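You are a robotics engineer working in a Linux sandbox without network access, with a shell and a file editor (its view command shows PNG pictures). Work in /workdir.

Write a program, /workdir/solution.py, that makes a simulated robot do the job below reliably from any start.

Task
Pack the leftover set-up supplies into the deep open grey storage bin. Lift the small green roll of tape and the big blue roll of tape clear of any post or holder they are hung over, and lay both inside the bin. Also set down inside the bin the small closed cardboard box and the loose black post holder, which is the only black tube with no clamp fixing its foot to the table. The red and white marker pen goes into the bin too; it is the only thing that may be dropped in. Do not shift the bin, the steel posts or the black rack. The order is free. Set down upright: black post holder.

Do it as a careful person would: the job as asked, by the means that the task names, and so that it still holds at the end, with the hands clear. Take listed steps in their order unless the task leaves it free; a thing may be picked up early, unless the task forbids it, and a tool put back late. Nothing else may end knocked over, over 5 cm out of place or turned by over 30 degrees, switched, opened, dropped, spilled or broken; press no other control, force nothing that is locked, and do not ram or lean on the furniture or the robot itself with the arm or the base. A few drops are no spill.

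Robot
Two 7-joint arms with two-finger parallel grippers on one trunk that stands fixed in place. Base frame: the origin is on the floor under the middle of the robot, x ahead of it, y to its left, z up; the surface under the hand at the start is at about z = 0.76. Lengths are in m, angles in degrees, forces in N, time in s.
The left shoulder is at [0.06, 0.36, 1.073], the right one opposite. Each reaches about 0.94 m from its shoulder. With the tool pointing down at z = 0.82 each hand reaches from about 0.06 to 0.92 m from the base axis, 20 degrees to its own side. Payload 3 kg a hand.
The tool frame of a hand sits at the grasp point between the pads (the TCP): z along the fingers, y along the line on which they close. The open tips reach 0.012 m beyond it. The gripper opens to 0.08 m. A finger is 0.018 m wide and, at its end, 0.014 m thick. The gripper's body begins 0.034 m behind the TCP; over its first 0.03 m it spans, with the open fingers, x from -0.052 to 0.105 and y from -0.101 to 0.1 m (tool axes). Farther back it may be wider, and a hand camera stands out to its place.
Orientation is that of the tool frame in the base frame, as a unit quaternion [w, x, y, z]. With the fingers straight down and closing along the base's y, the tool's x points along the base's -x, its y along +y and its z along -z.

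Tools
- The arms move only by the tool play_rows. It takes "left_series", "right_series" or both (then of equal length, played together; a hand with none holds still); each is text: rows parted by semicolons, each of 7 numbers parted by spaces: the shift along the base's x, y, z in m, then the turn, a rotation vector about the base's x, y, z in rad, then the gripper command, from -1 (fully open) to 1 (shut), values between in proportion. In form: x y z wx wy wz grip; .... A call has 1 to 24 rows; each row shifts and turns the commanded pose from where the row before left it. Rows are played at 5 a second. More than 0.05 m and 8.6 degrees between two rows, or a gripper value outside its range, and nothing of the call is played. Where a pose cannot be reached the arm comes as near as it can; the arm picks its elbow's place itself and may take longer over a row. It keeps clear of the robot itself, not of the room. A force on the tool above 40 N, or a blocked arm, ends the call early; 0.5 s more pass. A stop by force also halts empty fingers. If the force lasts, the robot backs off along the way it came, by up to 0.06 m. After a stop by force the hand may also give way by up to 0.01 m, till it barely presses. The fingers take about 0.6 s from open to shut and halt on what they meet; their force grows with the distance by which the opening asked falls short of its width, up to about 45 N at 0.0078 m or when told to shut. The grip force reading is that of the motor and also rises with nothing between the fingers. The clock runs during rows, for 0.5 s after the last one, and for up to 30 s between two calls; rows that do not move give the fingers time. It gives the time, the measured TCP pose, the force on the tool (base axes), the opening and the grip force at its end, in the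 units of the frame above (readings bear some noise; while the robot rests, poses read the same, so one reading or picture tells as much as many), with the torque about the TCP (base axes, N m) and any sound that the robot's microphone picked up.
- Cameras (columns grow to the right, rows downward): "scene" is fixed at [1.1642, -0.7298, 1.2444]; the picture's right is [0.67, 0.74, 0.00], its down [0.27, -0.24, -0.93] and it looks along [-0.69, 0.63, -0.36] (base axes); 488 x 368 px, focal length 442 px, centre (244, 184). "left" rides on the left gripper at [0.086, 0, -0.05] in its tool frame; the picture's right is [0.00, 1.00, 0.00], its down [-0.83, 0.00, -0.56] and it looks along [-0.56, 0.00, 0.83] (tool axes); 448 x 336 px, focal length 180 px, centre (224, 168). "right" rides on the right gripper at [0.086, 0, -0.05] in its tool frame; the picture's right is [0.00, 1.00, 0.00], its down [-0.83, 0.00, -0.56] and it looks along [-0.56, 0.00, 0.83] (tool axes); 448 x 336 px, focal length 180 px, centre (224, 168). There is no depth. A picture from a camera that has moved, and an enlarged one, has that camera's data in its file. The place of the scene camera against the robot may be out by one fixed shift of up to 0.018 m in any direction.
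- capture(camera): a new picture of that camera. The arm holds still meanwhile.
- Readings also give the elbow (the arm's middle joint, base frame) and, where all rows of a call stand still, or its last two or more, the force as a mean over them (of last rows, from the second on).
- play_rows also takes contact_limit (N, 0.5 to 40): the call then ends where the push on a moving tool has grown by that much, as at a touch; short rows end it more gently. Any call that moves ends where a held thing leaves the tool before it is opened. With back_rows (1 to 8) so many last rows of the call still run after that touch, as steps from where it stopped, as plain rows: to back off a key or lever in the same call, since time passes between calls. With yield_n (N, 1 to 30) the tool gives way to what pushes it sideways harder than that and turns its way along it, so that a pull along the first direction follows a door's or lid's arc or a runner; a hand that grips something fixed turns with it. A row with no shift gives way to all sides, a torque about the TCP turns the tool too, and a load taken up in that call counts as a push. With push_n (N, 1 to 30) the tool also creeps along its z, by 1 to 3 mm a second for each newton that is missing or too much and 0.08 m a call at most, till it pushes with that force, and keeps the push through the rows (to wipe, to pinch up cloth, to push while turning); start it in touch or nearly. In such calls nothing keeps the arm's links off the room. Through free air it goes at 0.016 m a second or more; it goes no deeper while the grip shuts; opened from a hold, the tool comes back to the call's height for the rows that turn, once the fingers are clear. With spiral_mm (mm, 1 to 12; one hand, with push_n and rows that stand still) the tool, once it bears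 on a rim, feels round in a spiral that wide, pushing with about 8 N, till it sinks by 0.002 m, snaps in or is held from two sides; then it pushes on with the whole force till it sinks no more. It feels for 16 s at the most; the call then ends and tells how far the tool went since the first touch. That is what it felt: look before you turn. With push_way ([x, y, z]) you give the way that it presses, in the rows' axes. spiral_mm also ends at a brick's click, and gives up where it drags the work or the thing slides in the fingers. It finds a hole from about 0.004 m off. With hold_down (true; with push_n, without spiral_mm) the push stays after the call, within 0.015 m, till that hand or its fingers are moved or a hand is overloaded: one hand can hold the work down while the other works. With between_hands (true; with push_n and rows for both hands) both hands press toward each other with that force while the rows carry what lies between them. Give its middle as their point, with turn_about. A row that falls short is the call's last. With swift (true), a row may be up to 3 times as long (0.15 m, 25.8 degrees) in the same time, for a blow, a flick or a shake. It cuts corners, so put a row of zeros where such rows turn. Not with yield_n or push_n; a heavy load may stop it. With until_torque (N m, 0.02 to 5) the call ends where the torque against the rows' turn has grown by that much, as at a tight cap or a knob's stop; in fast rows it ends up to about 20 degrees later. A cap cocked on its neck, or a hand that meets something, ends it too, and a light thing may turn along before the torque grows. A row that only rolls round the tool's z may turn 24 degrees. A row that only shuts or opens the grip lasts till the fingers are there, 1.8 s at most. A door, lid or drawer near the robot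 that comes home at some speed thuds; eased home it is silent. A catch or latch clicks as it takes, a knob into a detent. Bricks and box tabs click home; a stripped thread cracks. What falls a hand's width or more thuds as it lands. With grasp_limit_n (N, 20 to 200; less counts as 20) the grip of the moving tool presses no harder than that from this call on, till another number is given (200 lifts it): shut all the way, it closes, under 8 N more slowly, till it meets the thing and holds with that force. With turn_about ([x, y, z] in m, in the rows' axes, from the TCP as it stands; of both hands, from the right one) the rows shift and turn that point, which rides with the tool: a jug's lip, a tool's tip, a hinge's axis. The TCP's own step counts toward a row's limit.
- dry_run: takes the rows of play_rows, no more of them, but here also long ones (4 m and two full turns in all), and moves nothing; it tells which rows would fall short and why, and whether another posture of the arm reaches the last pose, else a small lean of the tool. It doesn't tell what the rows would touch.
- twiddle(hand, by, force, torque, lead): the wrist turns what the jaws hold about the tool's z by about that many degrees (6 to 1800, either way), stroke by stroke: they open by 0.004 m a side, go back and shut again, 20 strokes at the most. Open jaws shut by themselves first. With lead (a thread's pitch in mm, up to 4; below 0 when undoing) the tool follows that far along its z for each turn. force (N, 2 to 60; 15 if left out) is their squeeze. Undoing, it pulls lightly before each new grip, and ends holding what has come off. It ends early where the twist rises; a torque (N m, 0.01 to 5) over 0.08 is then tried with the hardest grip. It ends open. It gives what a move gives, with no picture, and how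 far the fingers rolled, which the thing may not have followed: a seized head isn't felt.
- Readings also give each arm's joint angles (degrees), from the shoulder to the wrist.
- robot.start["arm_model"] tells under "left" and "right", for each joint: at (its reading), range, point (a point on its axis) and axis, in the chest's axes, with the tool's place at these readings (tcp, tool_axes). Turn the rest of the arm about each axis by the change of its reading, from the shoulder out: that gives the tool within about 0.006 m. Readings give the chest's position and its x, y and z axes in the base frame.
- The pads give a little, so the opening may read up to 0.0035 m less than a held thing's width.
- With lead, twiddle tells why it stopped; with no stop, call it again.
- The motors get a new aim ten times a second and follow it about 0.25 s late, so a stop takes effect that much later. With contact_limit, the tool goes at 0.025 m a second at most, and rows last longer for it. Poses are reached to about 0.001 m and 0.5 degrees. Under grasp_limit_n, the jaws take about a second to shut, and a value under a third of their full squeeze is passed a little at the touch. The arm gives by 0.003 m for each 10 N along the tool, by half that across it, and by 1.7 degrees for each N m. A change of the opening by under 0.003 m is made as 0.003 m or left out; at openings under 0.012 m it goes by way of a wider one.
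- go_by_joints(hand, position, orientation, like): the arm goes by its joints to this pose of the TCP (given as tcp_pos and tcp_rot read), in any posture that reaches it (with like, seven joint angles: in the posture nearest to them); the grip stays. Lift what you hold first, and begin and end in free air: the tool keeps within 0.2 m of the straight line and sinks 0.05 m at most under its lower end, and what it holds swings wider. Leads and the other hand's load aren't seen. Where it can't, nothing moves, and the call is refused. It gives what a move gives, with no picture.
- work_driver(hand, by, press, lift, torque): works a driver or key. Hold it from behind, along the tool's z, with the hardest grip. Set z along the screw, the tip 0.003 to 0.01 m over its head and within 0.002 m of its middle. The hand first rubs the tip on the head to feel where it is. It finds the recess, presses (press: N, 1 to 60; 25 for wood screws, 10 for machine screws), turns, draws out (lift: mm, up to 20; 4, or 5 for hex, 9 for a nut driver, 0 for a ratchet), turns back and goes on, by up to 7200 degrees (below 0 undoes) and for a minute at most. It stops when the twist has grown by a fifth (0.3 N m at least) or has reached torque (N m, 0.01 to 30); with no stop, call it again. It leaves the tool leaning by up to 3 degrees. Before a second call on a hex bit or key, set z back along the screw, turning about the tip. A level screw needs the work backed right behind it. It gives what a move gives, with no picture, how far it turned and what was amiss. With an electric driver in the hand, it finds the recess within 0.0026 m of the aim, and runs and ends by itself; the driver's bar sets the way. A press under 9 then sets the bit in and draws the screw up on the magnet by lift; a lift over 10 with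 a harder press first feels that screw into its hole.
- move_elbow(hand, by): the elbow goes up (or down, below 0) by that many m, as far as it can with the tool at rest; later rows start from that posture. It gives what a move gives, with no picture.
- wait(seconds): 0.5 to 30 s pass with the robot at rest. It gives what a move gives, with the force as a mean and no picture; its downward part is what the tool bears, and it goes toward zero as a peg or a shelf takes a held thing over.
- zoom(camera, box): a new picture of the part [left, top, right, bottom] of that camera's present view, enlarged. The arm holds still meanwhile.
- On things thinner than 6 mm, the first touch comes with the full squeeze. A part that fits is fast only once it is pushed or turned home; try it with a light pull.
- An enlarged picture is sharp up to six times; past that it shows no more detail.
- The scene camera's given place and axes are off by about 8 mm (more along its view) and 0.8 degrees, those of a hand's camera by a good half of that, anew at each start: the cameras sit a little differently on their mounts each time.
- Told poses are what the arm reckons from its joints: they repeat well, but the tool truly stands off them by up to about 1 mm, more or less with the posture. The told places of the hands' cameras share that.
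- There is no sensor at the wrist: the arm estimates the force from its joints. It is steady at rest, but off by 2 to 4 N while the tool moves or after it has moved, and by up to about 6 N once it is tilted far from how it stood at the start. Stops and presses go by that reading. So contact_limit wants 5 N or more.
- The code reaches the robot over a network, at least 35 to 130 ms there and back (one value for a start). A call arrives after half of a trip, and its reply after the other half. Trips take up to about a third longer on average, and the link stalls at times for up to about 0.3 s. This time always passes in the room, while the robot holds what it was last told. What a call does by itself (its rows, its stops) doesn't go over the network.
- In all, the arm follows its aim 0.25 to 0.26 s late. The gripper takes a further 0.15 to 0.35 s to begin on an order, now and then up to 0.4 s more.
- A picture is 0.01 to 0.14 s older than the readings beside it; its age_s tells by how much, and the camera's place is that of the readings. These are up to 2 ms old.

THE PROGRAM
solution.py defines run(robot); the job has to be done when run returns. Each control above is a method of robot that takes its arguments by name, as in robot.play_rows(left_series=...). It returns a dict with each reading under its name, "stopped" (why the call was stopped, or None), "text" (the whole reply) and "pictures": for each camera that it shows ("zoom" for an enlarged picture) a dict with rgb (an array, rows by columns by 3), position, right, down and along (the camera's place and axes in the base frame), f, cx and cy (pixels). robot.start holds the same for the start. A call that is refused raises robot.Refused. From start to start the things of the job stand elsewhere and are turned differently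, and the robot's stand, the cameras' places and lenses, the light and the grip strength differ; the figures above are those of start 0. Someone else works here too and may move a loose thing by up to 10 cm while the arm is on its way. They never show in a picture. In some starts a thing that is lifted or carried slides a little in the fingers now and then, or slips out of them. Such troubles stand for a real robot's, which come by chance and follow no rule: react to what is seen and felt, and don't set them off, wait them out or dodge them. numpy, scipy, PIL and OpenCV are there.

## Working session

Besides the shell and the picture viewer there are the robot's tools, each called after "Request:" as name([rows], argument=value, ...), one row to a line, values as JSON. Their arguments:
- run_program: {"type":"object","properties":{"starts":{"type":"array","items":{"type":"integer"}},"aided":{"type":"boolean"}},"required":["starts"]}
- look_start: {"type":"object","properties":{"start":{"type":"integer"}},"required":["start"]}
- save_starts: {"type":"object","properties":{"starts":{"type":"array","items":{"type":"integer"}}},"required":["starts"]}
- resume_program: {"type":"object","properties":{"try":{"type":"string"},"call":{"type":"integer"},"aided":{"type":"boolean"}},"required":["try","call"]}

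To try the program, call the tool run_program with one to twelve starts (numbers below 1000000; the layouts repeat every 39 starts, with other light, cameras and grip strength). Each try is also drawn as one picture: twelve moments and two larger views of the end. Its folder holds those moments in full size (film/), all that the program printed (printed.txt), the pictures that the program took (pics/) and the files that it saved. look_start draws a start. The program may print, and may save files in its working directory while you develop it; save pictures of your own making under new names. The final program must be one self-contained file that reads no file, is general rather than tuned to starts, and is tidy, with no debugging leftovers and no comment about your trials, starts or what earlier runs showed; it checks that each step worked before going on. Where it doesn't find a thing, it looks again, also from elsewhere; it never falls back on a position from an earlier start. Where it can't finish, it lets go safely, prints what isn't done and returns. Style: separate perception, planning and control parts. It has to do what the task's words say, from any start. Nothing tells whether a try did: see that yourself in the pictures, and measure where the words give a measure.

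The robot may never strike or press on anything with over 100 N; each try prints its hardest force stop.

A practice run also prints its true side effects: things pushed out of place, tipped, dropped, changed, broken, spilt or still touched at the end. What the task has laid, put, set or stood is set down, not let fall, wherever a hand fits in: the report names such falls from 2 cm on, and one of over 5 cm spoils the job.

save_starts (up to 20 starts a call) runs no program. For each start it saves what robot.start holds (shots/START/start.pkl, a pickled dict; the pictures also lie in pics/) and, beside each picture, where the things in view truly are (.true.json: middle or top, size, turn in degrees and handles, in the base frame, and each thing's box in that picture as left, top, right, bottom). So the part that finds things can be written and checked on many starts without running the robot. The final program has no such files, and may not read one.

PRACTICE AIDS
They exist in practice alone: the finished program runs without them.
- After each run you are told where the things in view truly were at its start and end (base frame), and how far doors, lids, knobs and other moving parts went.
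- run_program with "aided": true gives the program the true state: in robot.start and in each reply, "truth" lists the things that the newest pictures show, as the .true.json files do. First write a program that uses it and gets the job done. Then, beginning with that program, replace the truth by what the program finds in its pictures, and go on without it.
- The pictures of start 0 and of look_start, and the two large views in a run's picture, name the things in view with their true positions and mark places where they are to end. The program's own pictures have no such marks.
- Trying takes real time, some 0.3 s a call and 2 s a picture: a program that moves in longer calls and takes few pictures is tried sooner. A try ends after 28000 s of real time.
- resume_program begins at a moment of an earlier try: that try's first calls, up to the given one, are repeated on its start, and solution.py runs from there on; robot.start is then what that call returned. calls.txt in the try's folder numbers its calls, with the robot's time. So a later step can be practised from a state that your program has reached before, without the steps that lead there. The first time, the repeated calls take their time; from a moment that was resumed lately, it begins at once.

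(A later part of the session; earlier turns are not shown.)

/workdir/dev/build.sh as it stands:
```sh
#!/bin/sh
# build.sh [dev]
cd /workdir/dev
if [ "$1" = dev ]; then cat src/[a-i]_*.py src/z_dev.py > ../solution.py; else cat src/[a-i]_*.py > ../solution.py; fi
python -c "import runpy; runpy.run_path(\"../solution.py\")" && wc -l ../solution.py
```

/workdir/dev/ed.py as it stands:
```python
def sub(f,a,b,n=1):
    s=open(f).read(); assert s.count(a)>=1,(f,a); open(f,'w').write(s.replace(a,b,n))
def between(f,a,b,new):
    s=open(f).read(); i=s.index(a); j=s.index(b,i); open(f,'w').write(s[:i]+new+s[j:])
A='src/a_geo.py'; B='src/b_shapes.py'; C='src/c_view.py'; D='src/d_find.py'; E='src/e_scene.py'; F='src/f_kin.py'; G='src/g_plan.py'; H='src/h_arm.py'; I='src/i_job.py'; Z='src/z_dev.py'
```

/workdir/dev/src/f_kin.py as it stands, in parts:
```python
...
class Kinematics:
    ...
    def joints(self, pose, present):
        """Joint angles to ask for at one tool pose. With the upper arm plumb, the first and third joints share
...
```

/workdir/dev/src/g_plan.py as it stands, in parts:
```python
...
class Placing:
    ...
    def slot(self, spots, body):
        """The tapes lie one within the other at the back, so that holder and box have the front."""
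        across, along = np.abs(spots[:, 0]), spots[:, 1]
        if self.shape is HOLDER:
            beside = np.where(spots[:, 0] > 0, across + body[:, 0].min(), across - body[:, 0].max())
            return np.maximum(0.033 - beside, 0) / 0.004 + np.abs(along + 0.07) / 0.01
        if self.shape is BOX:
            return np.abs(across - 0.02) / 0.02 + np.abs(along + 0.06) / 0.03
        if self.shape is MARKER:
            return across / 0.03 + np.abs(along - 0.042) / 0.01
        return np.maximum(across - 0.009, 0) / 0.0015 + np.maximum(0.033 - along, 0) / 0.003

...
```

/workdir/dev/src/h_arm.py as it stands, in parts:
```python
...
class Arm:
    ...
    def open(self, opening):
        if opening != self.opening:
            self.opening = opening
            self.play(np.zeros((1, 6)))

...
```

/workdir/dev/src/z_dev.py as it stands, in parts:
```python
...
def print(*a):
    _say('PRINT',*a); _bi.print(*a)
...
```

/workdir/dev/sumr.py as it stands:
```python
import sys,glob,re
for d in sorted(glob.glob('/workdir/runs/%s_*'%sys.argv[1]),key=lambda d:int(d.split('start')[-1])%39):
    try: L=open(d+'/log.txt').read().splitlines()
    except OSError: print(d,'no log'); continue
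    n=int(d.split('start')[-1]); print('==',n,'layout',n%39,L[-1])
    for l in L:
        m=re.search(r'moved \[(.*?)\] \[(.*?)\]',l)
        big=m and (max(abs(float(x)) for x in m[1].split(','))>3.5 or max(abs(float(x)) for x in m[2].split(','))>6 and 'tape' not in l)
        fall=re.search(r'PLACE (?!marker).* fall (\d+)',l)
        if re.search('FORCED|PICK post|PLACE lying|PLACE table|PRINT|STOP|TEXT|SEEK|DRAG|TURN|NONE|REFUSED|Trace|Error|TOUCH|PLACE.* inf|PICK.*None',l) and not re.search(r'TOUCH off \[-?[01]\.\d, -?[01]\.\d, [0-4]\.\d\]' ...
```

```bash
cd /workdir/dev; python - <<'E'
from ed import *
sub(G,"return np.maximum(0.033 - beside, 0) / 0.004 + np.abs(along + 0.07) / 0.01","return np.abs(beside - 0.03) / 0.003 + np.abs(along + 0.07) / 0.01")
E
python q12.py 0 4 25 14 29 2>&1 | cut -c1-200; ./build.sh dev
```

```text
0 green l 11/9 f30 | post  r 1/1 f-0 | blue  l 2/2 f12 | box r 1/1 f6 | marke l 6/3 f21
4 green l 15/9 f28 | post  l 2/1 f-0 | blue  r 3/3 f12 | box r 2/1 f6 | marke l 4/3 f25
25 green l 9/7 f28 | post  l 1/0 f0 | blue  l 2/2 f14 | box r 3/1 f6 | marke l 4/3 f28
14 regrip | green r 8/8 f29 | post  r 1/0 f0 | blue  r 2/2 f14 | box r 2/2 f9 | marke l 4/3 f25
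29 green l 15/7 f28 | post  l 0/0 f0 | blue  l 3/3 f17 | box r 1/1 f4 | marke l 3/3 f24
1920 ../solution.py
```

Request:
run_program(starts=[259,265,266,267,268,269,270,271,272], aided=true)

```text
start 259: the program ran to its end; ended at 766 s after 466 calls; force stops 0; side effects: none; picture: runs/033_start259/film.png
truly, at the start (base frame, m): masking tape middle [0.52, 0.233, 0.772], turned -90.0 degrees; parts bin top [0.459, -0.003, 0.764], turned 125.0 degrees; short screw box middle [0.616, -0.233, 0.785], turned -84.0 degrees; insulating tape middle [0.66, 0.435, 0.784], turned -90.0 degrees; tall post holder middle [0.515, 0.25, 0.795], turned -90.0 degrees; marker pen middle [0.566, 0.459, 0.769], turned -74.0 degrees; parts bin middle [0.459, -0.003, 0.822], turned 125.0 degrees; upper mirror knob middle [0.667, 0.218, 0.862], turned to 0.0 degrees (shut 0.0, open 120.0); waveplate lever middle [0.714, 0.022, 0.854], turned to -0.0 degrees (shut 0.0, open 46.0); lower mirror knob middle [0.691, 0.242, 0.828], turned to 0.0 degrees (shut 0.0, open 120.0); beam shutter middle [0.71, -0.242, 0.865], slid to 0.0 (shut 0.0, open 0.025); filter wheel middle [0.734, -0.168, 0.845], turned to 0.0 degrees (shut 0.0, open 270.0); short optical post middle [0.66, 0.39, 0.791], turned -90.0 degrees; long optical post middle [0.66, 0.429, 0.803], turned -90.0 degrees; hex key middle [0.635, -0.09, 0.762], turned -90.0 degrees; post rack middle [0.66, 0.37, 0.773], turned -90.0 degrees
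truly, at the end (base frame, m): masking tape middle [0.419, -0.02, 0.776], turned -160.0 degrees; parts bin top [0.459, -0.003, 0.764], turned 125.0 degrees; short screw box middle [0.515, 0.017, 0.789], turned 132.0 degrees; insulating tape middle [0.421, -0.018, 0.773], turned 143.0 degrees; tall post holder middle [0.483, 0.072, 0.799], turned 130.0 degrees; marker pen middle [0.427, -0.035, 0.797], turned 48.0 degrees; parts bin middle [0.459, -0.003, 0.822], turned 125.0 degrees
truly, parts that move: upper mirror knob turns from 0 (shut) to 120 (open) degrees: 0 at the start, 0 to 0 on the way, 0 at the end; waveplate lever turns from 0 (shut) to 46 (open) degrees: -0 at the start, -0 to -0 on the way, -0 at the end; lower mirror knob turns from 0 (shut) to 120 (open) degrees: 0 at the start, 0 to 0 on the way, 0 at the end; beam shutter slides from 0 (shut) to 25 (open) mm: 0 at the start, 0 to 0 on the way, 0 at the end; filter wheel turns from 0 (shut) to 270 (open) degrees: 0 at the start, 0 to 0 on the way, 0 at the end; laser key switch turns from 0 (shut) to 90 (open) degrees: 0 at the start, 0 to 0 on the way, 0 at the end; meter hold button slides from 0 (shut) to 4 (open) mm: -0 at the start, -0 to -0 on the way, -0 at the end; emission button slides from 0 (shut) to 4 (open) mm: -0 at the start, -0 to -0 on the way, -0 at the end
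blue tape: stopped in row 11 (right hand): the held thing left the tool; the commanded pose is now the measured one
blue tape: stopped in row 5 (left hand): the held thing left the tool; the commanded pose is now the measured one
blue tape: stopped in row 4 (left hand): the held thing left the tool; the commanded pose is now the measured one
Everything is in the bin.

start 265: the program ran to its end; ended at 531 s after 309 calls; force stops 0; side effects: none; picture: runs/033_start265/film.png
truly, at the start (base frame, m): masking tape middle [0.67, 0.033, 0.772], turned -90.0 degrees; parts bin top [0.575, -0.24, 0.764], turned -167.0 degrees; short screw box middle [0.746, -0.559, 0.785], turned -21.0 degrees; insulating tape middle [0.81, 0.235, 0.784], turned -90.0 degrees; tall post holder middle [0.665, 0.05, 0.795], turned -90.0 degrees; marker pen middle [0.743, 0.394, 0.769], turned -13.0 degrees; parts bin middle [0.575, -0.24, 0.822], turned -167.0 degrees; upper mirror knob middle [0.817, 0.018, 0.862], turned to 0.0 degrees (shut 0.0, open 120.0); lower mirror knob middle [0.841, 0.042, 0.828], turned to 0.0 degrees (shut 0.0, open 120.0); long optical post middle [0.81, 0.229, 0.803], turned -90.0 degrees; short optical post middle [0.81, 0.19, 0.791], turned -90.0 degrees; post rack middle [0.81, 0.17, 0.773], turned -90.0 degrees; beam shutter middle [0.86, -0.442, 0.865], slid to 0.0 (shut 0.0, open 0.025); medium optical post middle [0.9, 0.12, 0.79], turned -90.0 degrees; hex key middle [0.785, -0.29, 0.762], turned -90.0 degrees; filter wheel middle [0.884, -0.368, 0.845], turned to 0.0 degrees (shut 0.0, open 270.0)
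truly, at the end (base frame, m): masking tape middle [0.575, -0.27, 0.776], turned -144.0 degrees; parts bin top [0.575, -0.24, 0.764], turned -167.0 degrees; short screw box middle [0.541, -0.183, 0.789], turned 6.0 degrees; insulating tape middle [0.577, -0.271, 0.773], turned -139.0 degrees; tall post holder middle [0.603, -0.166, 0.799], turned -163.0 degrees; marker pen middle [0.583, -0.277, 0.798], turned -68.0 degrees; parts bin middle [0.575, -0.24, 0.822], turned -167.0 degrees
truly, parts that move: upper mirror knob turns from 0 (shut) to 120 (open) degrees: 0 at the start, 0 to 0 on the way, 0 at the end; lower mirror knob turns from 0 (shut) to 120 (open) degrees: 0 at the start, 0 to 0 on the way, 0 at the end; beam shutter slides from 0 (shut) to 25 (open) mm: 0 at the start, 0 to 0 on the way, 0 at the end; filter wheel turns from 0 (shut) to 270 (open) degrees: 0 at the start, 0 to 0 on the way, 0 at the end; waveplate lever turns from 0 (shut) to 46 (open) degrees: -0 at the start, -0 to -0 on the way, -0 at the end; pump button slides from 0 (shut) to 4 (open) mm: -0 at the start, -0 to -0 on the way, -0 at the end; laser emergency stop slides from 0 (shut) to 6 (open) mm: 0 at the start, 0 to 0 on the way, 0 at the end; pump laser shutter slides from 0 (shut) to 40 (open) mm: 40 at the start, 40 to 40 on the way, 40 at the end
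Everything is in the bin.

start 266: the program ran to its end; ended at 519 s after 290 calls; force stops 0; side effects: none; picture: runs/033_start266/film.png
truly, at the start (base frame, m): masking tape middle [0.62, 0.083, 0.772], turned -90.0 degrees; parts bin top [0.553, -0.117, 0.764], turned -106.0 degrees; short screw box middle [0.679, -0.359, 0.785], turned 102.0 degrees; insulating tape middle [0.76, 0.285, 0.784], turned -90.0 degrees; tall post holder middle [0.615, 0.1, 0.795], turned -90.0 degrees; marker pen middle [0.541, 0.233, 0.769], turned 103.0 degrees; parts bin middle [0.553, -0.117, 0.822], turned -106.0 degrees; upper mirror knob middle [0.767, 0.068, 0.862], turned to 0.0 degrees (shut 0.0, open 120.0); lower mirror knob middle [0.791, 0.092, 0.828], turned to 0.0 degrees (shut 0.0, open 120.0); long optical post middle [0.76, 0.279, 0.803], turned -90.0 degrees; short optical post middle [0.76, 0.24, 0.791], turned -90.0 degrees; post rack middle [0.76, 0.22, 0.773], turned -90.0 degrees; medium optical post middle [0.85, 0.17, 0.79], turned -90.0 degrees; beam shutter middle [0.81, -0.392, 0.865], slid to 0.0 (shut 0.0, open 0.025); freshly glued mirror middle [0.85, 0.25, 0.768], turned -80.0 degrees; freshly glued glass cube middle [0.84, 0.32, 0.775], turned -105.0 degrees
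truly, at the end (base frame, m): masking tape middle [0.592, -0.119, 0.776], turned -127.0 degrees; parts bin top [0.553, -0.117, 0.764], turned -106.0 degrees; short screw box middle [0.496, -0.123, 0.789], turned 74.0 degrees; insulating tape middle [0.594, -0.118, 0.773], turned 68.0 degrees; tall post holder middle [0.507, -0.056, 0.799], turned -94.0 degrees; marker pen middle [0.594, -0.137, 0.798], turned -1.0 degrees; parts bin middle [0.553, -0.117, 0.822], turned -106.0 degrees
truly, parts that move: upper mirror knob turns from 0 (shut) to 120 (open) degrees: 0 at the start, 0 to 0 on the way, 0 at the end; lower mirror knob turns from 0 (shut) to 120 (open) degrees: 0 at the start, 0 to 0 on the way, 0 at the end; beam shutter slides from 0 (shut) to 25 (open) mm: 0 at the start, 0 to 0 on the way, 0 at the end; waveplate lever turns from 0 (shut) to 46 (open) degrees: -0 at the start, -0 to -0 on the way, -0 at the end; filter wheel turns from 0 (shut) to 270 (open) degrees: 0 at the start, 0 to 0 on the way, 0 at the end
blue tape: stopped in row 7 (left hand): the held thing left the tool; the commanded pose is now the measured one
Everything is in the bin.

start 267: the program ran to its end; ended at 514 s after 295 calls; force stops 0; side effects: none; picture: runs/033_start267/film.png
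truly, at the start (base frame, m): masking tape middle [0.57, 0.233, 0.772], turned -90.0 degrees; parts bin top [0.505, -0.025, 0.764], turned 31.0 degrees; short screw box middle [0.457, -0.328, 0.785], turned -24.0 degrees; insulating tape middle [0.71, 0.435, 0.784], turned -90.0 degrees; tall post holder middle [0.566, 0.25, 0.795], turned -90.0 degrees; marker pen middle [0.482, 0.494, 0.769], turned 169.0 degrees; parts bin middle [0.505, -0.025, 0.822], turned 31.0 degrees; beam shutter middle [0.76, -0.242, 0.865], slid to 0.0 (shut 0.0, open 0.025); waveplate lever middle [0.764, 0.021, 0.854], turned to -0.0 degrees (shut 0.0, open 46.0); filter wheel middle [0.784, -0.168, 0.845], turned to 0.0 degrees (shut 0.0, open 270.0); hex key middle [0.685, -0.09, 0.762], turned -90.0 degrees; long optical post middle [0.71, 0.429, 0.803], turned -90.0 degrees; upper mirror knob middle [0.717, 0.218, 0.862], turned to 0.0 degrees (shut 0.0, open 120.0); short optical post middle [0.71, 0.39, 0.791], turned -90.0 degrees; cured mirror middle [0.683, 0.05, 0.768], turned -98.0 degrees; lower mirror knob middle [0.741, 0.242, 0.828], turned to 0.0 degrees (shut 0.0, open 120.0)
truly, at the end (base frame, m): masking tape middle [0.487, -0.001, 0.776], turned 69.0 degrees; parts bin top [0.505, -0.025, 0.764], turned 31.0 degrees; short screw box middle [0.55, -0.066, 0.789], turned 43.0 degrees; insulating tape middle [0.483, 0.001, 0.773], turned 175.0 degrees; tall post holder middle [0.5, -0.101, 0.799], turned 43.0 degrees; marker pen middle [0.481, 0.003, 0.798], turned 141.0 degrees; parts bin middle [0.505, -0.025, 0.822], turned 31.0 degrees
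truly, parts that move: beam shutter slides from 0 (shut) to 25 (open) mm: 0 at the start, 0 to 0 on the way, 0 at the end; waveplate lever turns from 0 (shut) to 46 (open) degrees: -0 at the start, -0 to -0 on the way, -0 at the end; filter wheel turns from 0 (shut) to 270 (open) degrees: 0 at the start, 0 to 0 on the way, 0 at the end; upper mirror knob turns from 0 (shut) to 120 (open) degrees: 0 at the start, 0 to 0 on the way, 0 at the end; lower mirror knob turns from 0 (shut) to 120 (open) degrees: 0 at the start, 0 to 0 on the way, 0 at the end
Everything is in the bin.

start 268: the program ran to its end; ended at 510 s after 298 calls; force stops 0; side effects: none; picture: runs/033_start268/film.png
truly, at the start (base frame, m): masking tape middle [0.67, 0.083, 0.772], turned -90.0 degrees; parts bin top [0.598, -0.177, 0.764], turned -166.0 degrees; short screw box middle [0.578, -0.389, 0.785], turned -26.0 degrees; insulating tape middle [0.81, 0.285, 0.784], turned -90.0 degrees; tall post holder middle [0.665, 0.1, 0.795], turned -90.0 degrees; marker pen middle [0.549, 0.245, 0.769], turned 119.0 degrees; parts bin middle [0.598, -0.177, 0.822], turned -166.0 degrees; upper mirror knob middle [0.817, 0.068, 0.862], turned to 0.0 degrees (shut 0.0, open 120.0); lower mirror knob middle [0.841, 0.092, 0.828], turned to 0.0 degrees (shut 0.0, open 120.0); long optical post middle [0.81, 0.279, 0.803], turned -90.0 degrees; short optical post middle [0.81, 0.24, 0.791], turned -90.0 degrees; beam shutter middle [0.86, -0.392, 0.865], slid to 0.0 (shut 0.0, open 0.025); post rack middle [0.81, 0.22, 0.773], turned -90.0 degrees
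truly, at the end (base frame, m): masking tape middle [0.616, -0.205, 0.776], turned -159.0 degrees; parts bin top [0.598, -0.177, 0.764], turned -166.0 degrees; short screw box middle [0.563, -0.123, 0.789], turned 17.0 degrees; insulating tape middle [0.613, -0.208, 0.773], turned 1.0 degrees; tall post holder middle [0.626, -0.106, 0.799], turned -155.0 degrees; marker pen middle [0.619, -0.216, 0.797], turned 114.0 degrees; parts bin middle [0.598, -0.177, 0.822], turned -166.0 degrees
truly, parts that move: upper mirror knob turns from 0 (shut) to 120 (open) degrees: 0 at the start, 0 to 0 on the way, 0 at the end; lower mirror knob turns from 0 (shut) to 120 (open) degrees: 0 at the start, 0 to 0 on the way, 0 at the end; beam shutter slides from 0 (shut) to 25 (open) mm: 0 at the start, 0 to 0 on the way, 0 at the end; waveplate lever turns from 0 (shut) to 46 (open) degrees: -0 at the start, -0 to -0 on the way, -0 at the end; filter wheel turns from 0 (shut) to 270 (open) degrees: 0 at the start, 0 to 0 on the way, 0 at the end; pump laser shutter slides from 0 (shut) to 40 (open) mm: 40 at the start, 40 to 40 on the way, 40 at the end
box: it is not to be seen where it was
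Everything is in the bin.

start 269: the program ran to its end; ended at 604 s after 333 calls; force stops 0; side effects: none; picture: runs/033_start269/film.png
truly, at the start (base frame, m): masking tape middle [0.62, 0.133, 0.772], turned -90.0 degrees; parts bin top [0.548, -0.084, 0.764], turned 109.0 degrees; short screw box middle [0.505, -0.285, 0.785], turned 102.0 degrees; insulating tape middle [0.76, 0.335, 0.784], turned -90.0 degrees; tall post holder middle [0.615, 0.15, 0.795], turned -90.0 degrees; marker pen middle [0.669, 0.289, 0.769], turned 79.0 degrees; parts bin middle [0.548, -0.084, 0.822], turned 109.0 degrees; upper mirror knob middle [0.767, 0.118, 0.862], turned to 0.0 degrees (shut 0.0, open 120.0); long optical post middle [0.76, 0.329, 0.803], turned -90.0 degrees; lower mirror knob middle [0.791, 0.142, 0.828], turned to 0.0 degrees (shut 0.0, open 120.0); short optical post middle [0.76, 0.29, 0.791], turned -90.0 degrees; post rack middle [0.76, 0.27, 0.773], turned -90.0 degrees; medium optical post middle [0.85, 0.22, 0.79], turned -90.0 degrees; beam shutter middle [0.81, -0.342, 0.865], slid to 0.0 (shut 0.0, open 0.025); waveplate lever middle [0.814, -0.079, 0.854], turned to -0.0 degrees (shut 0.0, open 46.0); filter wheel middle [0.834, -0.268, 0.845], turned to 0.0 degrees (shut 0.0, open 270.0)
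truly, at the end (base frame, m): masking tape middle [0.516, -0.087, 0.776], turned -156.0 degrees; parts bin top [0.548, -0.084, 0.764], turned 109.0 degrees; short screw box middle [0.608, -0.086, 0.789], turned -82.0 degrees; insulating tape middle [0.513, -0.088, 0.773], turned 128.0 degrees; tall post holder middle [0.593, -0.025, 0.799], turned 118.0 degrees; marker pen middle [0.504, -0.088, 0.797], turned -157.0 degrees; parts bin middle [0.548, -0.084, 0.822], turned 109.0 degrees
truly, parts that move: upper mirror knob turns from 0 (shut) to 120 (open) degrees: 0 at the start, 0 to 0 on the way, 0 at the end; lower mirror knob turns from 0 (shut) to 120 (open) degrees: 0 at the start, 0 to 0 on the way, 0 at the end; beam shutter slides from 0 (shut) to 25 (open) mm: 0 at the start, 0 to 0 on the way, 0 at the end; waveplate lever turns from 0 (shut) to 46 (open) degrees: -0 at the start, -0 to -0 on the way, -0 at the end; filter wheel turns from 0 (shut) to 270 (open) degrees: 0 at the start, 0 to 0 on the way, 0 at the end
Everything is in the bin.

start 270: the program ran to its end; ended at 487 s after 282 calls; force stops 0; side effects: none; picture: runs/033_start270/film.png
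truly, at the start (base frame, m): masking tape middle [0.52, 0.133, 0.772], turned -90.0 degrees; parts bin top [0.469, -0.043, 0.764], turned -91.0 degrees; short screw box middle [0.56, -0.277, 0.785], turned -28.0 degrees; insulating tape middle [0.66, 0.335, 0.784], turned -90.0 degrees; tall post holder middle [0.515, 0.15, 0.795], turned -90.0 degrees; marker pen middle [0.584, 0.513, 0.769], turned 95.0 degrees; parts bin middle [0.469, -0.043, 0.822], turned -91.0 degrees; long optical post middle [0.66, 0.329, 0.803], turned -90.0 degrees; waveplate lever middle [0.714, -0.079, 0.854], turned to -0.0 degrees (shut 0.0, open 46.0); beam shutter middle [0.71, -0.342, 0.865], slid to 0.0 (shut 0.0, open 0.025); short optical post middle [0.66, 0.29, 0.791], turned -90.0 degrees; filter wheel middle [0.734, -0.268, 0.845], turned to 0.0 degrees (shut 0.0, open 270.0); upper mirror knob middle [0.667, 0.118, 0.862], turned to 0.0 degrees (shut 0.0, open 120.0); hex key middle [0.635, -0.19, 0.762], turned -90.0 degrees; lid middle [0.67, 0.56, 0.81], turned -90.0 degrees; post rack middle [0.66, 0.27, 0.773], turned -90.0 degrees
truly, at the end (base frame, m): masking tape middle [0.504, -0.04, 0.776], turned -98.0 degrees; parts bin top [0.469, -0.043, 0.764], turned -91.0 degrees; short screw box middle [0.41, -0.024, 0.789], turned 91.0 degrees; insulating tape middle [0.505, -0.039, 0.773], turned 68.0 degrees; tall post holder middle [0.406, -0.087, 0.799], turned -85.0 degrees; marker pen middle [0.514, -0.054, 0.799], turned -166.0 degrees; parts bin middle [0.469, -0.043, 0.822], turned -91.0 degrees
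truly, parts that move: waveplate lever turns from 0 (shut) to 46 (open) degrees: -0 at the start, -0 to -0 on the way, -0 at the end; beam shutter slides from 0 (shut) to 25 (open) mm: 0 at the start, 0 to 0 on the way, 0 at the end; filter wheel turns from 0 (shut) to 270 (open) degrees: 0 at the start, 0 to 0 on the way, 0 at the end; upper mirror knob turns from 0 (shut) to 120 (open) degrees: 0 at the start, 0 to 0 on the way, 0 at the end; lower mirror knob turns from 0 (shut) to 120 (open) degrees: 0 at the start, 0 to 0 on the way, 0 at the end; pump button slides from 0 (shut) to 4 (open) mm: -0 at the start, -0 to -0 on the way, -0 at the end; meter hold button slides from 0 (shut) to 4 (open) mm: -0 at the start, -0 to -0 on the way, -0 at the end; meter power button slides from 0 (shut) to 4 (open) mm: -0 at the start, -0 to -0 on the way, -0 at the end
Everything is in the bin.

start 271: the program ran to its end; ended at 496 s after 281 calls; force stops 0; side effects: none; picture: runs/033_start271/film.png
truly, at the start (base frame, m): masking tape middle [0.62, 0.133, 0.772], turned -90.0 degrees; parts bin top [0.606, -0.164, 0.764], turned 9.0 degrees; short screw box middle [0.577, -0.418, 0.785], turned 125.0 degrees; insulating tape middle [0.76, 0.335, 0.784], turned -90.0 degrees; tall post holder middle [0.615, 0.15, 0.795], turned -90.0 degrees; marker pen middle [0.484, 0.532, 0.769], turned -61.0 degrees; parts bin middle [0.606, -0.164, 0.822], turned 9.0 degrees; upper mirror knob middle [0.767, 0.118, 0.862], turned to 0.0 degrees (shut 0.0, open 120.0); lower mirror knob middle [0.791, 0.142, 0.828], turned to 0.0 degrees (shut 0.0, open 120.0); short optical post middle [0.76, 0.29, 0.791], turned -90.0 degrees; long optical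 post middle [0.76, 0.329, 0.803], turned -90.0 degrees; post rack middle [0.76, 0.27, 0.773], turned -90.0 degrees; medium optical post middle [0.85, 0.22, 0.79], turned -90.0 degrees; hex key middle [0.735, -0.19, 0.762], turned -90.0 degrees; beam shutter middle [0.81, -0.342, 0.865], slid to 0.0 (shut 0.0, open 0.025); waveplate lever middle [0.814, -0.079, 0.854], turned to -0.0 degrees (shut 0.0, open 46.0)
truly, at the end (base frame, m): masking tape middle [0.606, -0.132, 0.776], turned 40.0 degrees; parts bin top [0.606, -0.164, 0.764], turned 9.0 degrees; short screw box middle [0.596, -0.227, 0.789], turned -175.0 degrees; insulating tape middle [0.61, -0.129, 0.773], turned 26.0 degrees; tall post holder middle [0.66, -0.219, 0.799], turned 10.0 degrees; marker pen middle [0.615, -0.123, 0.799], turned -99.0 degrees; parts bin middle [0.606, -0.164, 0.822], turned 9.0 degrees
truly, parts that move: upper mirror knob turns from 0 (shut) to 120 (open) degrees: 0 at the start, 0 to 0 on the way, 0 at the end; lower mirror knob turns from 0 (shut) to 120 (open) degrees: 0 at the start, 0 to 0 on the way, 0 at the end; beam shutter slides from 0 (shut) to 25 (open) mm: 0 at the start, 0 to 0 on the way, 0 at the end; waveplate lever turns from 0 (shut) to 46 (open) degrees: -0 at the start, -0 to -0 on the way, -0 at the end; filter wheel turns from 0 (shut) to 270 (open) degrees: 0 at the start, 0 to 0 on the way, 0 at the end
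Everything is in the bin.

start 272: the program ran to its end; ended at 547 s after 339 calls; force stops 0; side effects: none; picture: runs/033_start272/film.png
truly, at the start (base frame, m): masking tape middle [0.52, 0.183, 0.772], turned -90.0 degrees; parts bin top [0.457, -0.022, 0.764], turned -120.0 degrees; short screw box middle [0.566, -0.35, 0.785], turned -164.0 degrees; insulating tape middle [0.66, 0.385, 0.784], turned -90.0 degrees; tall post holder middle [0.515, 0.2, 0.795], turned -90.0 degrees; marker pen middle [0.542, 0.366, 0.769], turned -10.0 degrees; parts bin middle [0.457, -0.022, 0.822], turned -120.0 degrees; beam shutter middle [0.71, -0.292, 0.865], slid to 0.0 (shut 0.0, open 0.025); filter wheel middle [0.734, -0.218, 0.845], turned to 0.0 degrees (shut 0.0, open 270.0); waveplate lever middle [0.714, -0.028, 0.854], turned to -0.0 degrees (shut 0.0, open 46.0); upper mirror knob middle [0.667, 0.168, 0.862], turned to 0.0 degrees (shut 0.0, open 120.0); hex key middle [0.635, -0.14, 0.762], turned -90.0 degrees; long optical post middle [0.66, 0.379, 0.803], turned -90.0 degrees; lower mirror knob middle [0.691, 0.192, 0.828], turned to 0.0 degrees (shut 0.0, open 120.0); short optical post middle [0.66, 0.34, 0.791], turned -90.0 degrees; cured mirror middle [0.633, 0.0, 0.768], turned -98.0 degrees
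truly, at the end (base frame, m): masking tape middle [0.482, -0.032, 0.776], turned -95.0 degrees; parts bin top [0.457, -0.022, 0.764], turned -120.0 degrees; short screw box middle [0.393, -0.008, 0.789], turned -114.0 degrees; insulating tape middle [0.482, -0.035, 0.773], turned 2.0 degrees; tall post holder middle [0.427, 0.048, 0.799], turned -107.0 degrees; marker pen middle [0.489, -0.042, 0.798], turned -15.0 degrees; parts bin middle [0.457, -0.022, 0.822], turned -120.0 degrees
truly, parts that move: beam shutter slides from 0 (shut) to 25 (open) mm: 0 at the start, 0 to 0 on the way, 0 at the end; filter wheel turns from 0 (shut) to 270 (open) degrees: 0 at the start, 0 to 0 on the way, 0 at the end; waveplate lever turns from 0 (shut) to 46 (open) degrees: -0 at the start, -0 to -0 on the way, -0 at the end; upper mirror knob turns from 0 (shut) to 120 (open) degrees: 0 at the start, 0 to 0 on the way, 0 at the end; lower mirror knob turns from 0 (shut) to 120 (open) degrees: 0 at the start, 0 to 0 on the way, 0 at the end; laser key switch turns from 0 (shut) to 90 (open) degrees: 0 at the start, 0 to 0 on the way, 0 at the end; current dial turns from 0 (shut) to 270 (open) degrees: 0 at the start, 0 to 0 on the way, 0 at the end; laser emergency stop slides from 0 (shut) to 6 (open) mm: 0 at the start, 0 to 0 on the way, 0 at the end
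blue tape: it is not to be seen where it was
Everything is in the bin.
```

```bash
cd /workdir/dev; python sumr.py 033 | grep -v "STOP play_rows.*changed by\|TURN green\|PICK post" | cut -c1-190; grep -h "PLACE post" ../runs/033*/log.txt | cut -c1-140;  grep -v "   search" ../runs/033_start259/log.txt | grep -A32 "PICK blue" | head -44 | cut -c1-175
```

```text
== 259 layout 25 [466 766s 103c] end q1max 35.7
   [195 312s  50c] STOP play_rows stopped in row 11 (right hand): the held thing left the tool; the commanded pose is now the measured one [0.0, -2.2, 0.7]
   [195 312s  50c]    TOUCH off [-0.5, 0.1, -25.6] F [0.0, -2.2, 0.7] gap 0.0
   [195 312s  50c] PRINT blue tape: stopped in row 11 (right hand): the held thing left the tool; the commanded pose is now the measured one
   [208 333s  53c]    SEEK blue tape [41, 42, 43] 1.47 [0.508, 0.225, 0.012] err [-0.2, 1.3, 0.5]  tilt 0/0
   [226 368s  59c] STOP play_rows stopped in row 5 (left hand): the held thing left the tool; the commanded pose is now the measured one [-0.1, -0.3, -1.0]
   [226 368s  59c]    TOUCH off [-0.2, 0.4, -53.4] F [-0.1, -0.3, -1.0] gap 0.0
   [226 368s  59c] PRINT blue tape: stopped in row 5 (left hand): the held thing left the tool; the commanded pose is now the measured one
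   [244 396s  63c]    SEEK blue tape [46, 47, 48] 1.46 [0.505, 0.229, 0.012] err [-0.3, 0.8, 0.5]  tilt 0/0
   [264 439s  69c] STOP play_rows stopped in row 4 (left hand): the held thing left the tool; the commanded pose is now the measured one [2.9, -0.8, -0.4]
   [264 439s  69c] TEXT , 0.0, 1.0]] heard: thud stopped in row 4 (left hand): the held thing left the t [31.9, -33.2, -4.1, 107.2, -2.2, 106.0, 27.9]
   [264 439s  69c] PRINT blue tape: stopped in row 4 (left hand): the held thing left the tool; the commanded pose is now the measured one
   [281 462s  73c]    SEEK blue tape [51, 52, 53] 1.47 [0.503, 0.231, 0.012] err [-0.7, 0.8, 0.5]  tilt 0/0
   [352 573s  87c] DRAG box left 5.6 [0.616, -0.231, 0.066] [-30.0, -10.0, 0.0] [-0.1, 0.0, 0.0]
   [388 625s  90c]    SEEK box [66, 67, 68] 1.28 [0.533, -0.23, 0.025] err [-1.1, 1.5, 0.0] yaw 0.4 tilt 0/0
   [449 736s  99c]    in_hand marker pen 82 1.15/1.14 moved [2.0, -1.6, 3.7] [1.0, -0.0, 0.0] gap 0.0157 err [-0.7, 2.5, -0.5] yaw 0.5 tilt 1/1
   [466 766s 103c] PRINT Everything is in the bin.
== 265 layout 31 [309 531s  75c] end q1max 33.0
   [124 212s  37c]    in_hand post holder 31 1.09/1.12 moved [-0.5, -1.1, 18.6] [-1.0, -1.0, 3.0] gap 0.038 err [-1.7, -1.0, 1.7] yaw -9.5 tilt 1/0
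   [129 220s  38c]    TOUCH off [0.6, -0.2, 5.1] F [-1.0, 0.7, 1.2] gap 0.038
   [197 338s  56c] DRAG box right 2.9 [0.745, -0.559, 0.066] [0.0, -0.0, 0.0] [-0.068, 0.018, 0.0]
   [220 376s  59c]    SEEK box [51, 52, 53] 1.31 [0.685, -0.541, 0.025] err [-0.4, 0.6, 0.0] yaw -0.2 tilt 0/0
   [237 409s  64c]    in_hand box 57 1.15/1.13 moved [0.1, 0.3, 6.3] [-1.0, -1.0, 0.0] gap 0.0589 err [-0.9, 0.1, -1.6] yaw -0.6 tilt 17/16
   [282 487s  71c]    in_hand marker pen 67 1.13/1.13 moved [0.8, -1.0, 8.5] [-0.0, 6.0, -0.0] gap 0.0154 err [-0.8, -0.7, -0.5] yaw -0.1 tilt 6/6
   [309 531s  75c] PRINT Everything is in the bin.
== 266 layout 32 [290 519s  79c] end q1max 34.2
   [155 279s  50c] STOP play_rows stopped in row 7 (left hand): the held thing left the tool; the commanded pose is now the measured one [1.0, 0.2, -0.4]
   [155 279s  50c]    TOUCH off [0.7, 0.6, -44.4] F [1.0, 0.2, -0.4] gap 0.0
   [155 279s  50c] PRINT blue tape: stopped in row 7 (left hand): the held thing left the tool; the commanded pose is now the measured one
   [167 296s  53c]    SEEK blue tape [41, 42, 43] 1.47 [0.615, 0.074, 0.012] err [0.3, -1.2, 0.5]  tilt 0/0
   [290 519s  79c] PRINT Everything is in the bin.
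== 267 layout 33 [295 514s  72c] end q1max 35.2
   [128 223s  40c]    in_hand post holder 32 1.10/1.10 moved [-3.7, 0.1, -0.0] [0.0, -0.0, 0.0] gap 0.0389 err [3.5, 3.3, -1.6] yaw -11.2 tilt 0/1
   [195 351s  55c] REFUSED go_by_joints it found no way there; nothing moved
   [270 476s  65c]    in_hand marker pen 62 1.00/0.97 moved [2.9, 1.0, -3.6] [1.0, -5.0, -0.0] gap 0.0158 err [0.8, 0.2, 3.3] yaw 0.3 tilt 5/1
   [295 514s  72c] PRINT Everything is in the bin.
== 268 layout 34 [298 510s  73c] end q1max 33.9
   [196 344s  56c] PRINT box: it is not to be seen where it was
   [207 359s  59c]    SEEK box [50, 51, 52] 1.34 [0.628, -0.406, 0.025] err [1.3, 0.8, 0.0] yaw -0.2 tilt 0/0
   [298 510s  73c] PRINT Everything is in the bin.
== 269 layout 35 [333 604s  79c] end q1max 34.2
   [253 453s  66c] TURN marker pen left 3.5 False [0.668, 0.288, 0.016] [23.0, -0.0, 0.0]
   [276 495s  69c]    SEEK marker pen [61, 62, 63] 1.14 [0.67, 0.287, 0.009] err [-0.4, 0.2, -0.2] yaw -0.9 tilt 0/18
   [276 495s  70c] TURN marker pen left 4.1 False [0.67, 0.287, 0.017] [-32.0, -0.0, 0.0]
   [298 539s  74c]    SEEK marker pen [66, 67, 68] 1.15 [0.666, 0.289, 0.009] err [0.3, -0.1, -0.2] yaw 0.3 tilt 0/18
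   [333 604s  79c] PRINT Everything is in the bin.
== 270 layout 36 [282 487s  68c] end q1max 34.6
   [ 79 135s  32c] PLACE green tape 8.7 tool [-0.01, 0.031, 0.052] [-11.0, 10.0, 22.0] rest [-0.009, 0.034, 0.013] fall 30 over 24
   [282 487s  68c] PRINT Everything is in the bin.
== 271 layout 37 [281 496s  69c] end q1max 34.6
   [ 74 131s  32c] PLACE green tape 9.6 tool [0.008, 0.031, 0.052] [-165.0, 21.0, -20.0] rest [0.009, 0.033, 0.013] fall 30 over 41
   [281 496s  69c] PRINT Everything is in the bin.
== 272 layout 38 [339 547s  79c] end q1max 38.2
   [ 82 133s  32c] PLACE green tape 8.2 tool [-0.01, 0.029, 0.051] [-13.0, 22.0, 19.0] rest [-0.009, 0.033, 0.013] fall 30 over 39
   [169 279s  50c] PRINT blue tape: it is not to be seen where it was
   [184 302s  53c]    SEEK blue tape [40, 41, 42] 1.48 [0.571, 0.105, 0.012] err [0.6, 0.5, 0.5]  tilt 0/0
   [339 547s  79c] PRINT Everything is in the bin.
[149 234s  40c] PLACE post holder 0.2 tool [0.047, -0.062, 0.057] [174.0, 20.0, -0.0] rest [0.045, -0.069, 0.039] fall -0 over 93
[124 212s  37c] PLACE post holder 0.1 tool [-0.04, -0.062, 0.073] [-2.0, 13.0, -0.0] rest [-0.045, -0.07, 0.039] fall -0 over 30
[116 205s  40c] PLACE post holder 0.3 tool [-0.045, -0.062, 0.054] [2.0, 12.0, -0.0] rest [-0.045, -0.068, 0.039] fall -0 over 50
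[125 217s  40c] PLACE post holder 0.7 tool [-0.045, -0.063, 0.057] [2.0, 11.0, -0.0] rest [-0.044, -0.069, 0.039] fall 0 over 47
[120 214s  38c] PLACE post holder 0.6 tool [-0.045, -0.061, 0.055] [2.0, 11.0, -0.0] rest [-0.044, -0.068, 0.039] fall -0 over 49
[127 226s  40c] PLACE post holder 0.3 tool [0.045, -0.062, 0.055] [178.0, 11.0, 0.0] rest [0.045, -0.068, 0.039] fall -0 over 49
[125 211s  38c] PLACE post holder 0.3 tool [0.045, -0.062, 0.054] [176.0, 12.0, 0.0] rest [0.045, -0.069, 0.039] fall 0 over 50
[126 220s  39c] PLACE post holder 0.9 tool [0.046, -0.061, 0.056] [171.0, 25.0, 0.0] rest [0.045, -0.068, 0.039] fall 0 over 94
[131 212s  39c] PLACE post holder 0.7 tool [-0.045, -0.061, 0.056] [2.0, 11.0, -0.0] rest [-0.044, -0.067, 0.039] fall -0 over 48
[183 286s  50c] PICK blue tape right 3.6  [0.486, 0.2, 0.024] [135.0, 14.0, 0.0]
[189 304s  50c]    confirm blue tape [39] 1.41 err [-0.4, -0.0, 0.5]  tilt 0/0
[191 306s  50c]    confirm blue tape [40] 1.40 err [0.1, 0.2, 0.5]  tilt 0/0
[193 309s  50c]    shut 0.0158 38.8
[195 312s  50c] STOP play_rows stopped in row 11 (right hand): the held thing left the tool; the commanded pose is now the measured one [0.0, -2.2, 0.7]
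[195 312s  50c]    TOUCH off [-0.5, 0.1, -25.6] F [0.0, -2.2, 0.7] gap 0.0
[195 312s  50c] PRINT blue tape: stopped in row 11 (right hand): the held thing left the tool; the commanded pose is now the measured one
[208 333s  53c]    SEEK blue tape [41, 42, 43] 1.47 [0.508, 0.225, 0.012] err [-0.2, 1.3, 0.5]  tilt 0/0
[208 333s  59c] PICK blue tape left 3.4  [0.52, 0.271, 0.024] [-15.0, 14.0, 0.0]
[220 360s  59c]    confirm blue tape [44] 1.39 err [-0.9, 1.8, 0.5]  tilt 0/0
[222 363s  59c]    confirm blue tape [45] 1.39 err [-0.8, 1.8, 0.5]  tilt 0/0
[224 365s  59c]    shut 0.0174 39.2
[226 368s  59c] STOP play_rows stopped in row 5 (left hand): the held thing left the tool; the commanded pose is now the measured one [-0.1, -0.3, -1.0]
[226 368s  59c]    TOUCH off [-0.2, 0.4, -53.4] F [-0.1, -0.3, -1.0] gap 0.0
[226 368s  59c] PRINT blue tape: stopped in row 5 (left hand): the held thing left the tool; the commanded pose is now the measured one
[244 396s  63c]    SEEK blue tape [46, 47, 48] 1.46 [0.505, 0.229, 0.012] err [-0.3, 0.8, 0.5]  tilt 0/0
[244 396s  69c] PICK blue tape left 3.7  [0.481, 0.27, 0.024] [30.0, 14.0, 0.0]
[256 426s  69c]    confirm blue tape [49] 1.39 err [-0.8, 1.3, 0.5]  tilt 0/0
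[258 428s  69c]    confirm blue tape [50] 1.37 err [-0.6, 1.0, 0.5]  tilt 0/0
[260 431s  69c]    shut 0.0186 39.1
[264 439s  69c] STOP play_rows stopped in row 4 (left hand): the held thing left the tool; the commanded pose is now the measured one [2.9, -0.8, -0.4]
[264 439s  69c] TEXT , 0.0, 1.0]] heard: thud stopped in row 4 (left hand): the held thing left the t [31.9, -33.2, -4.1, 107.2, -2.2, 106.0, 27.9]
[264 439s  69c] PRINT blue tape: stopped in row 4 (left hand): the held thing left the tool; the commanded pose is now the measured one
[281 462s  73c]    SEEK blue tape [51, 52, 53] 1.47 [0.503, 0.231, 0.012] err [-0.7, 0.8, 0.5]  tilt 0/0
[281 462s  79c] PICK blue tape left 3.7  [0.48, 0.271, 0.024] [30.0, 14.0, 0.0]
[293 491s  79c]    confirm blue tape [54] 1.41 err [-1.1, 1.2, 0.5]  tilt 0/0
[295 494s  80c]    confirm blue tape [55] 1.37 err [-0.9, 0.6, 0.5]  tilt 0/0
[297 496s  80c]    shut 0.0186 38.7
[302 505s  80c]    in_hand blue tape 56 1.36/1.35 moved [0.8, 1.2, 0.5] [0.0, -0.0, 1.0] gap 0.0186 err [0.1, 1.3, -0.1]  tilt 1/0
[302 505s  81c] PLACE blue tape 3.7 tool [0.018, -0.002, 0.049] [-169.0, 10.0, 0.0] rest [0.009, 0.043, 0.016] fall 20 over 121
[305 508s  81c]    in_hand blue tape 57 1.37/1.37 moved [1.9, 0.1, 0.7] [0.0, 3.0, -0.0] gap 0.0184 err [-0.7, 1.1, 0.3]  tilt 1/0
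[305 508s  81c]    confirm bin [57] 1.11 err [1.0, 2.8, 0.5] yaw 0.4 tilt 0/0
[320 533s  84c]    confirm bin [58, 59, 60] 1.37 err [-1.0, 1.3, 0.5] yaw 0.4 tilt 0/0
[320 533s  84c]    confirm green tape [58, 59, 60] 1.19 err [0.1, 2.4, 2.3]  tilt 3/0
[320 533s  85c]    confirm post holder [58, 59, 60] 1.20 err [-1.5, 3.3, -0.7] yaw -10.2 tilt 1/0
[320 533s  85c] SETTLED blue tape [58, 59, 60] 1.41 [0.01, 0.042, 0.016] err [-1.3, 1.9, 0.0]  tilt 1/0 doubts []
[352 573s  86c]    confirm box [61, 62, 63] 1.26 err [-0.4, 1.9, 0.0] yaw 0.2 tilt 0/0
[352 573s  87c] PICK box right 13.7 cramped [0.616, -0.231, 0.044] [96.0, 22.0, 0.0]
[352 573s  87c] DRAG box left 5.6 [0.616, -0.231, 0.066] [-30.0, -10.0, 0.0] [-0.1, 0.0, 0.0]
[372 601s  87c]    confirm box [64] 1.13 err [-1.1, 2.3, 0.0] yaw -0.3 tilt 0/0
[374 603s  88c]    confirm box [65] 1.09 err [-1.2, 2.7, 0.0] yaw -0.2 tilt 0/0
[388 625s  88c]    confirm box [66, 67, 68] 0.11 err [82.2, 2.8, 0.0] yaw -17.6 tilt 0/0
[388 625s  90c]    SEEK box [66, 67, 68] 1.28 [0.533, -0.23, 0.025] err [-1.1, 1.5, 0.0] yaw 0.4 tilt 0/0
[388 625s  91c] PICK box left 2.2  [0.528, -0.219, 0.044] [-69.0, 4.0, 0.0]
```

```bash
cd /workdir/dev; grep -v "   search" ../runs/033_start267/log.txt | grep -B3 -A4 REFUSED | cut -c1-170; ./build.sh; python - <<'E'
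import ast,collections,re
src=open('../solution.py').read(); t=ast.parse(src)
names=collections.Counter(re.findall(r'[A-Za-z_]\w*',src))
for n in ast.walk(t):
    if isinstance(n,(ast.FunctionDef,ast.ClassDef)) and names[n.name]<2: print('unused',n.name)
    if isinstance(n,ast.Name) and isinstance(n.ctx,ast.Store) and names[n.id]<2: print('unused var',n.id,n.lineno)
    if isinstance(n,ast.Attribute) and isinstance(n.ctx,ast.Store) and names[n.attr]<2: print('unused attr',n.attr)
    if isinstance(n,ast.FunctionDef):
        used={x.id for x in ast.walk(n) if isinstance(x,ast.Name) and isinstance(x.ctx,ast.Load)}
        for a in n.args.args:
            if a.arg not in used and a.arg!='self': print('unused arg',n.name,a.arg)
        for x in ast.walk(n):
            if isinstance(x,ast.Name) and isinstance(x.ctx,ast.Store) and x.id not in used and x.id!='_': print('unused local',n.name,x.id)
for i,l in enumerate(src.splitlines(),1):
    if len(l)>120: print(i,len(l),l.strip()[:60])
E
```

```text
[189 336s  54c]    confirm green tape [43, 44, 45] 1.33 err [1.4, 1.0, 1.9]  tilt 2/0
[189 336s  55c]    confirm post holder [43, 44, 45] 1.14 err [1.4, 1.0, -0.4] yaw -8.8 tilt 0/0
[189 336s  55c] SETTLED blue tape [43, 44, 45] 1.46 [-0.004, 0.031, 0.017] err [0.2, 0.9, 0.7]  tilt 1/0 doubts []
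[195 351s  55c] REFUSED go_by_joints it found no way there; nothing moved
[209 370s  55c]    confirm box [46, 47, 48] 1.27 err [1.7, 1.8, 0.0] yaw 0.3 tilt 0/0
[209 370s  57c] PICK box left 2.9  [0.47, -0.331, 0.044] [156.0, 14.0, 0.0]
[214 380s  57c]    confirm box [49] 1.16 err [1.8, 0.7, 0.0] yaw 1.3 tilt 0/0
[216 382s  57c]    confirm box [50] 1.04 err [1.2, 0.8, 0.0] yaw 1.7 tilt 0/0
1842 ../solution.py
unused arg edges eye
unused local add layer
unused local add layer
268 122 polyline((-0.072, -0.112, high), (-0.072, 0.11, high)), poly
276 123 lines += [polyline((side * 0.072, end * 0.1135, 0), (side * 
616 125 self.planes[key] = [np.pad(c if colour else blur(c, 0.7)[::2
720 122 return clearest(*[Sighting(pose, float(self.match(shape, pos
742 130 guesses = [max(self.fit(HOLDER, way, freedom) @ frame(rotati
793 125 return self.in_bin(shape) and shape not in self.doubts and (
835 125 cv2.fillConvexPoly(taken, cv2.convexHull(np.int32(cell_of(ca
864 127 guesses = [finder.best_fit(shape, finder.guesses(shape, lie,
865 128 guesses = [finder.hunt(shape, guess.pose, 2 * LOOSE) for gue
972 124 corner = np.arccos(np.clip((span ** 2 + self.fore ** 2 - sel
987 124 arm = [(0.058, 0.5 * elbow), (0.058, 0.8 * elbow), (0.04, ho
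992 121 return Posture(spare=self.upper + self.fore - span[..., 0], 
1050 122 stops = ndimage.maximum_filter1d((self.posture(path).room < 
1438 127 crowding = [surround.crowding(tool, DRAG_GAP) + surround.cro
```

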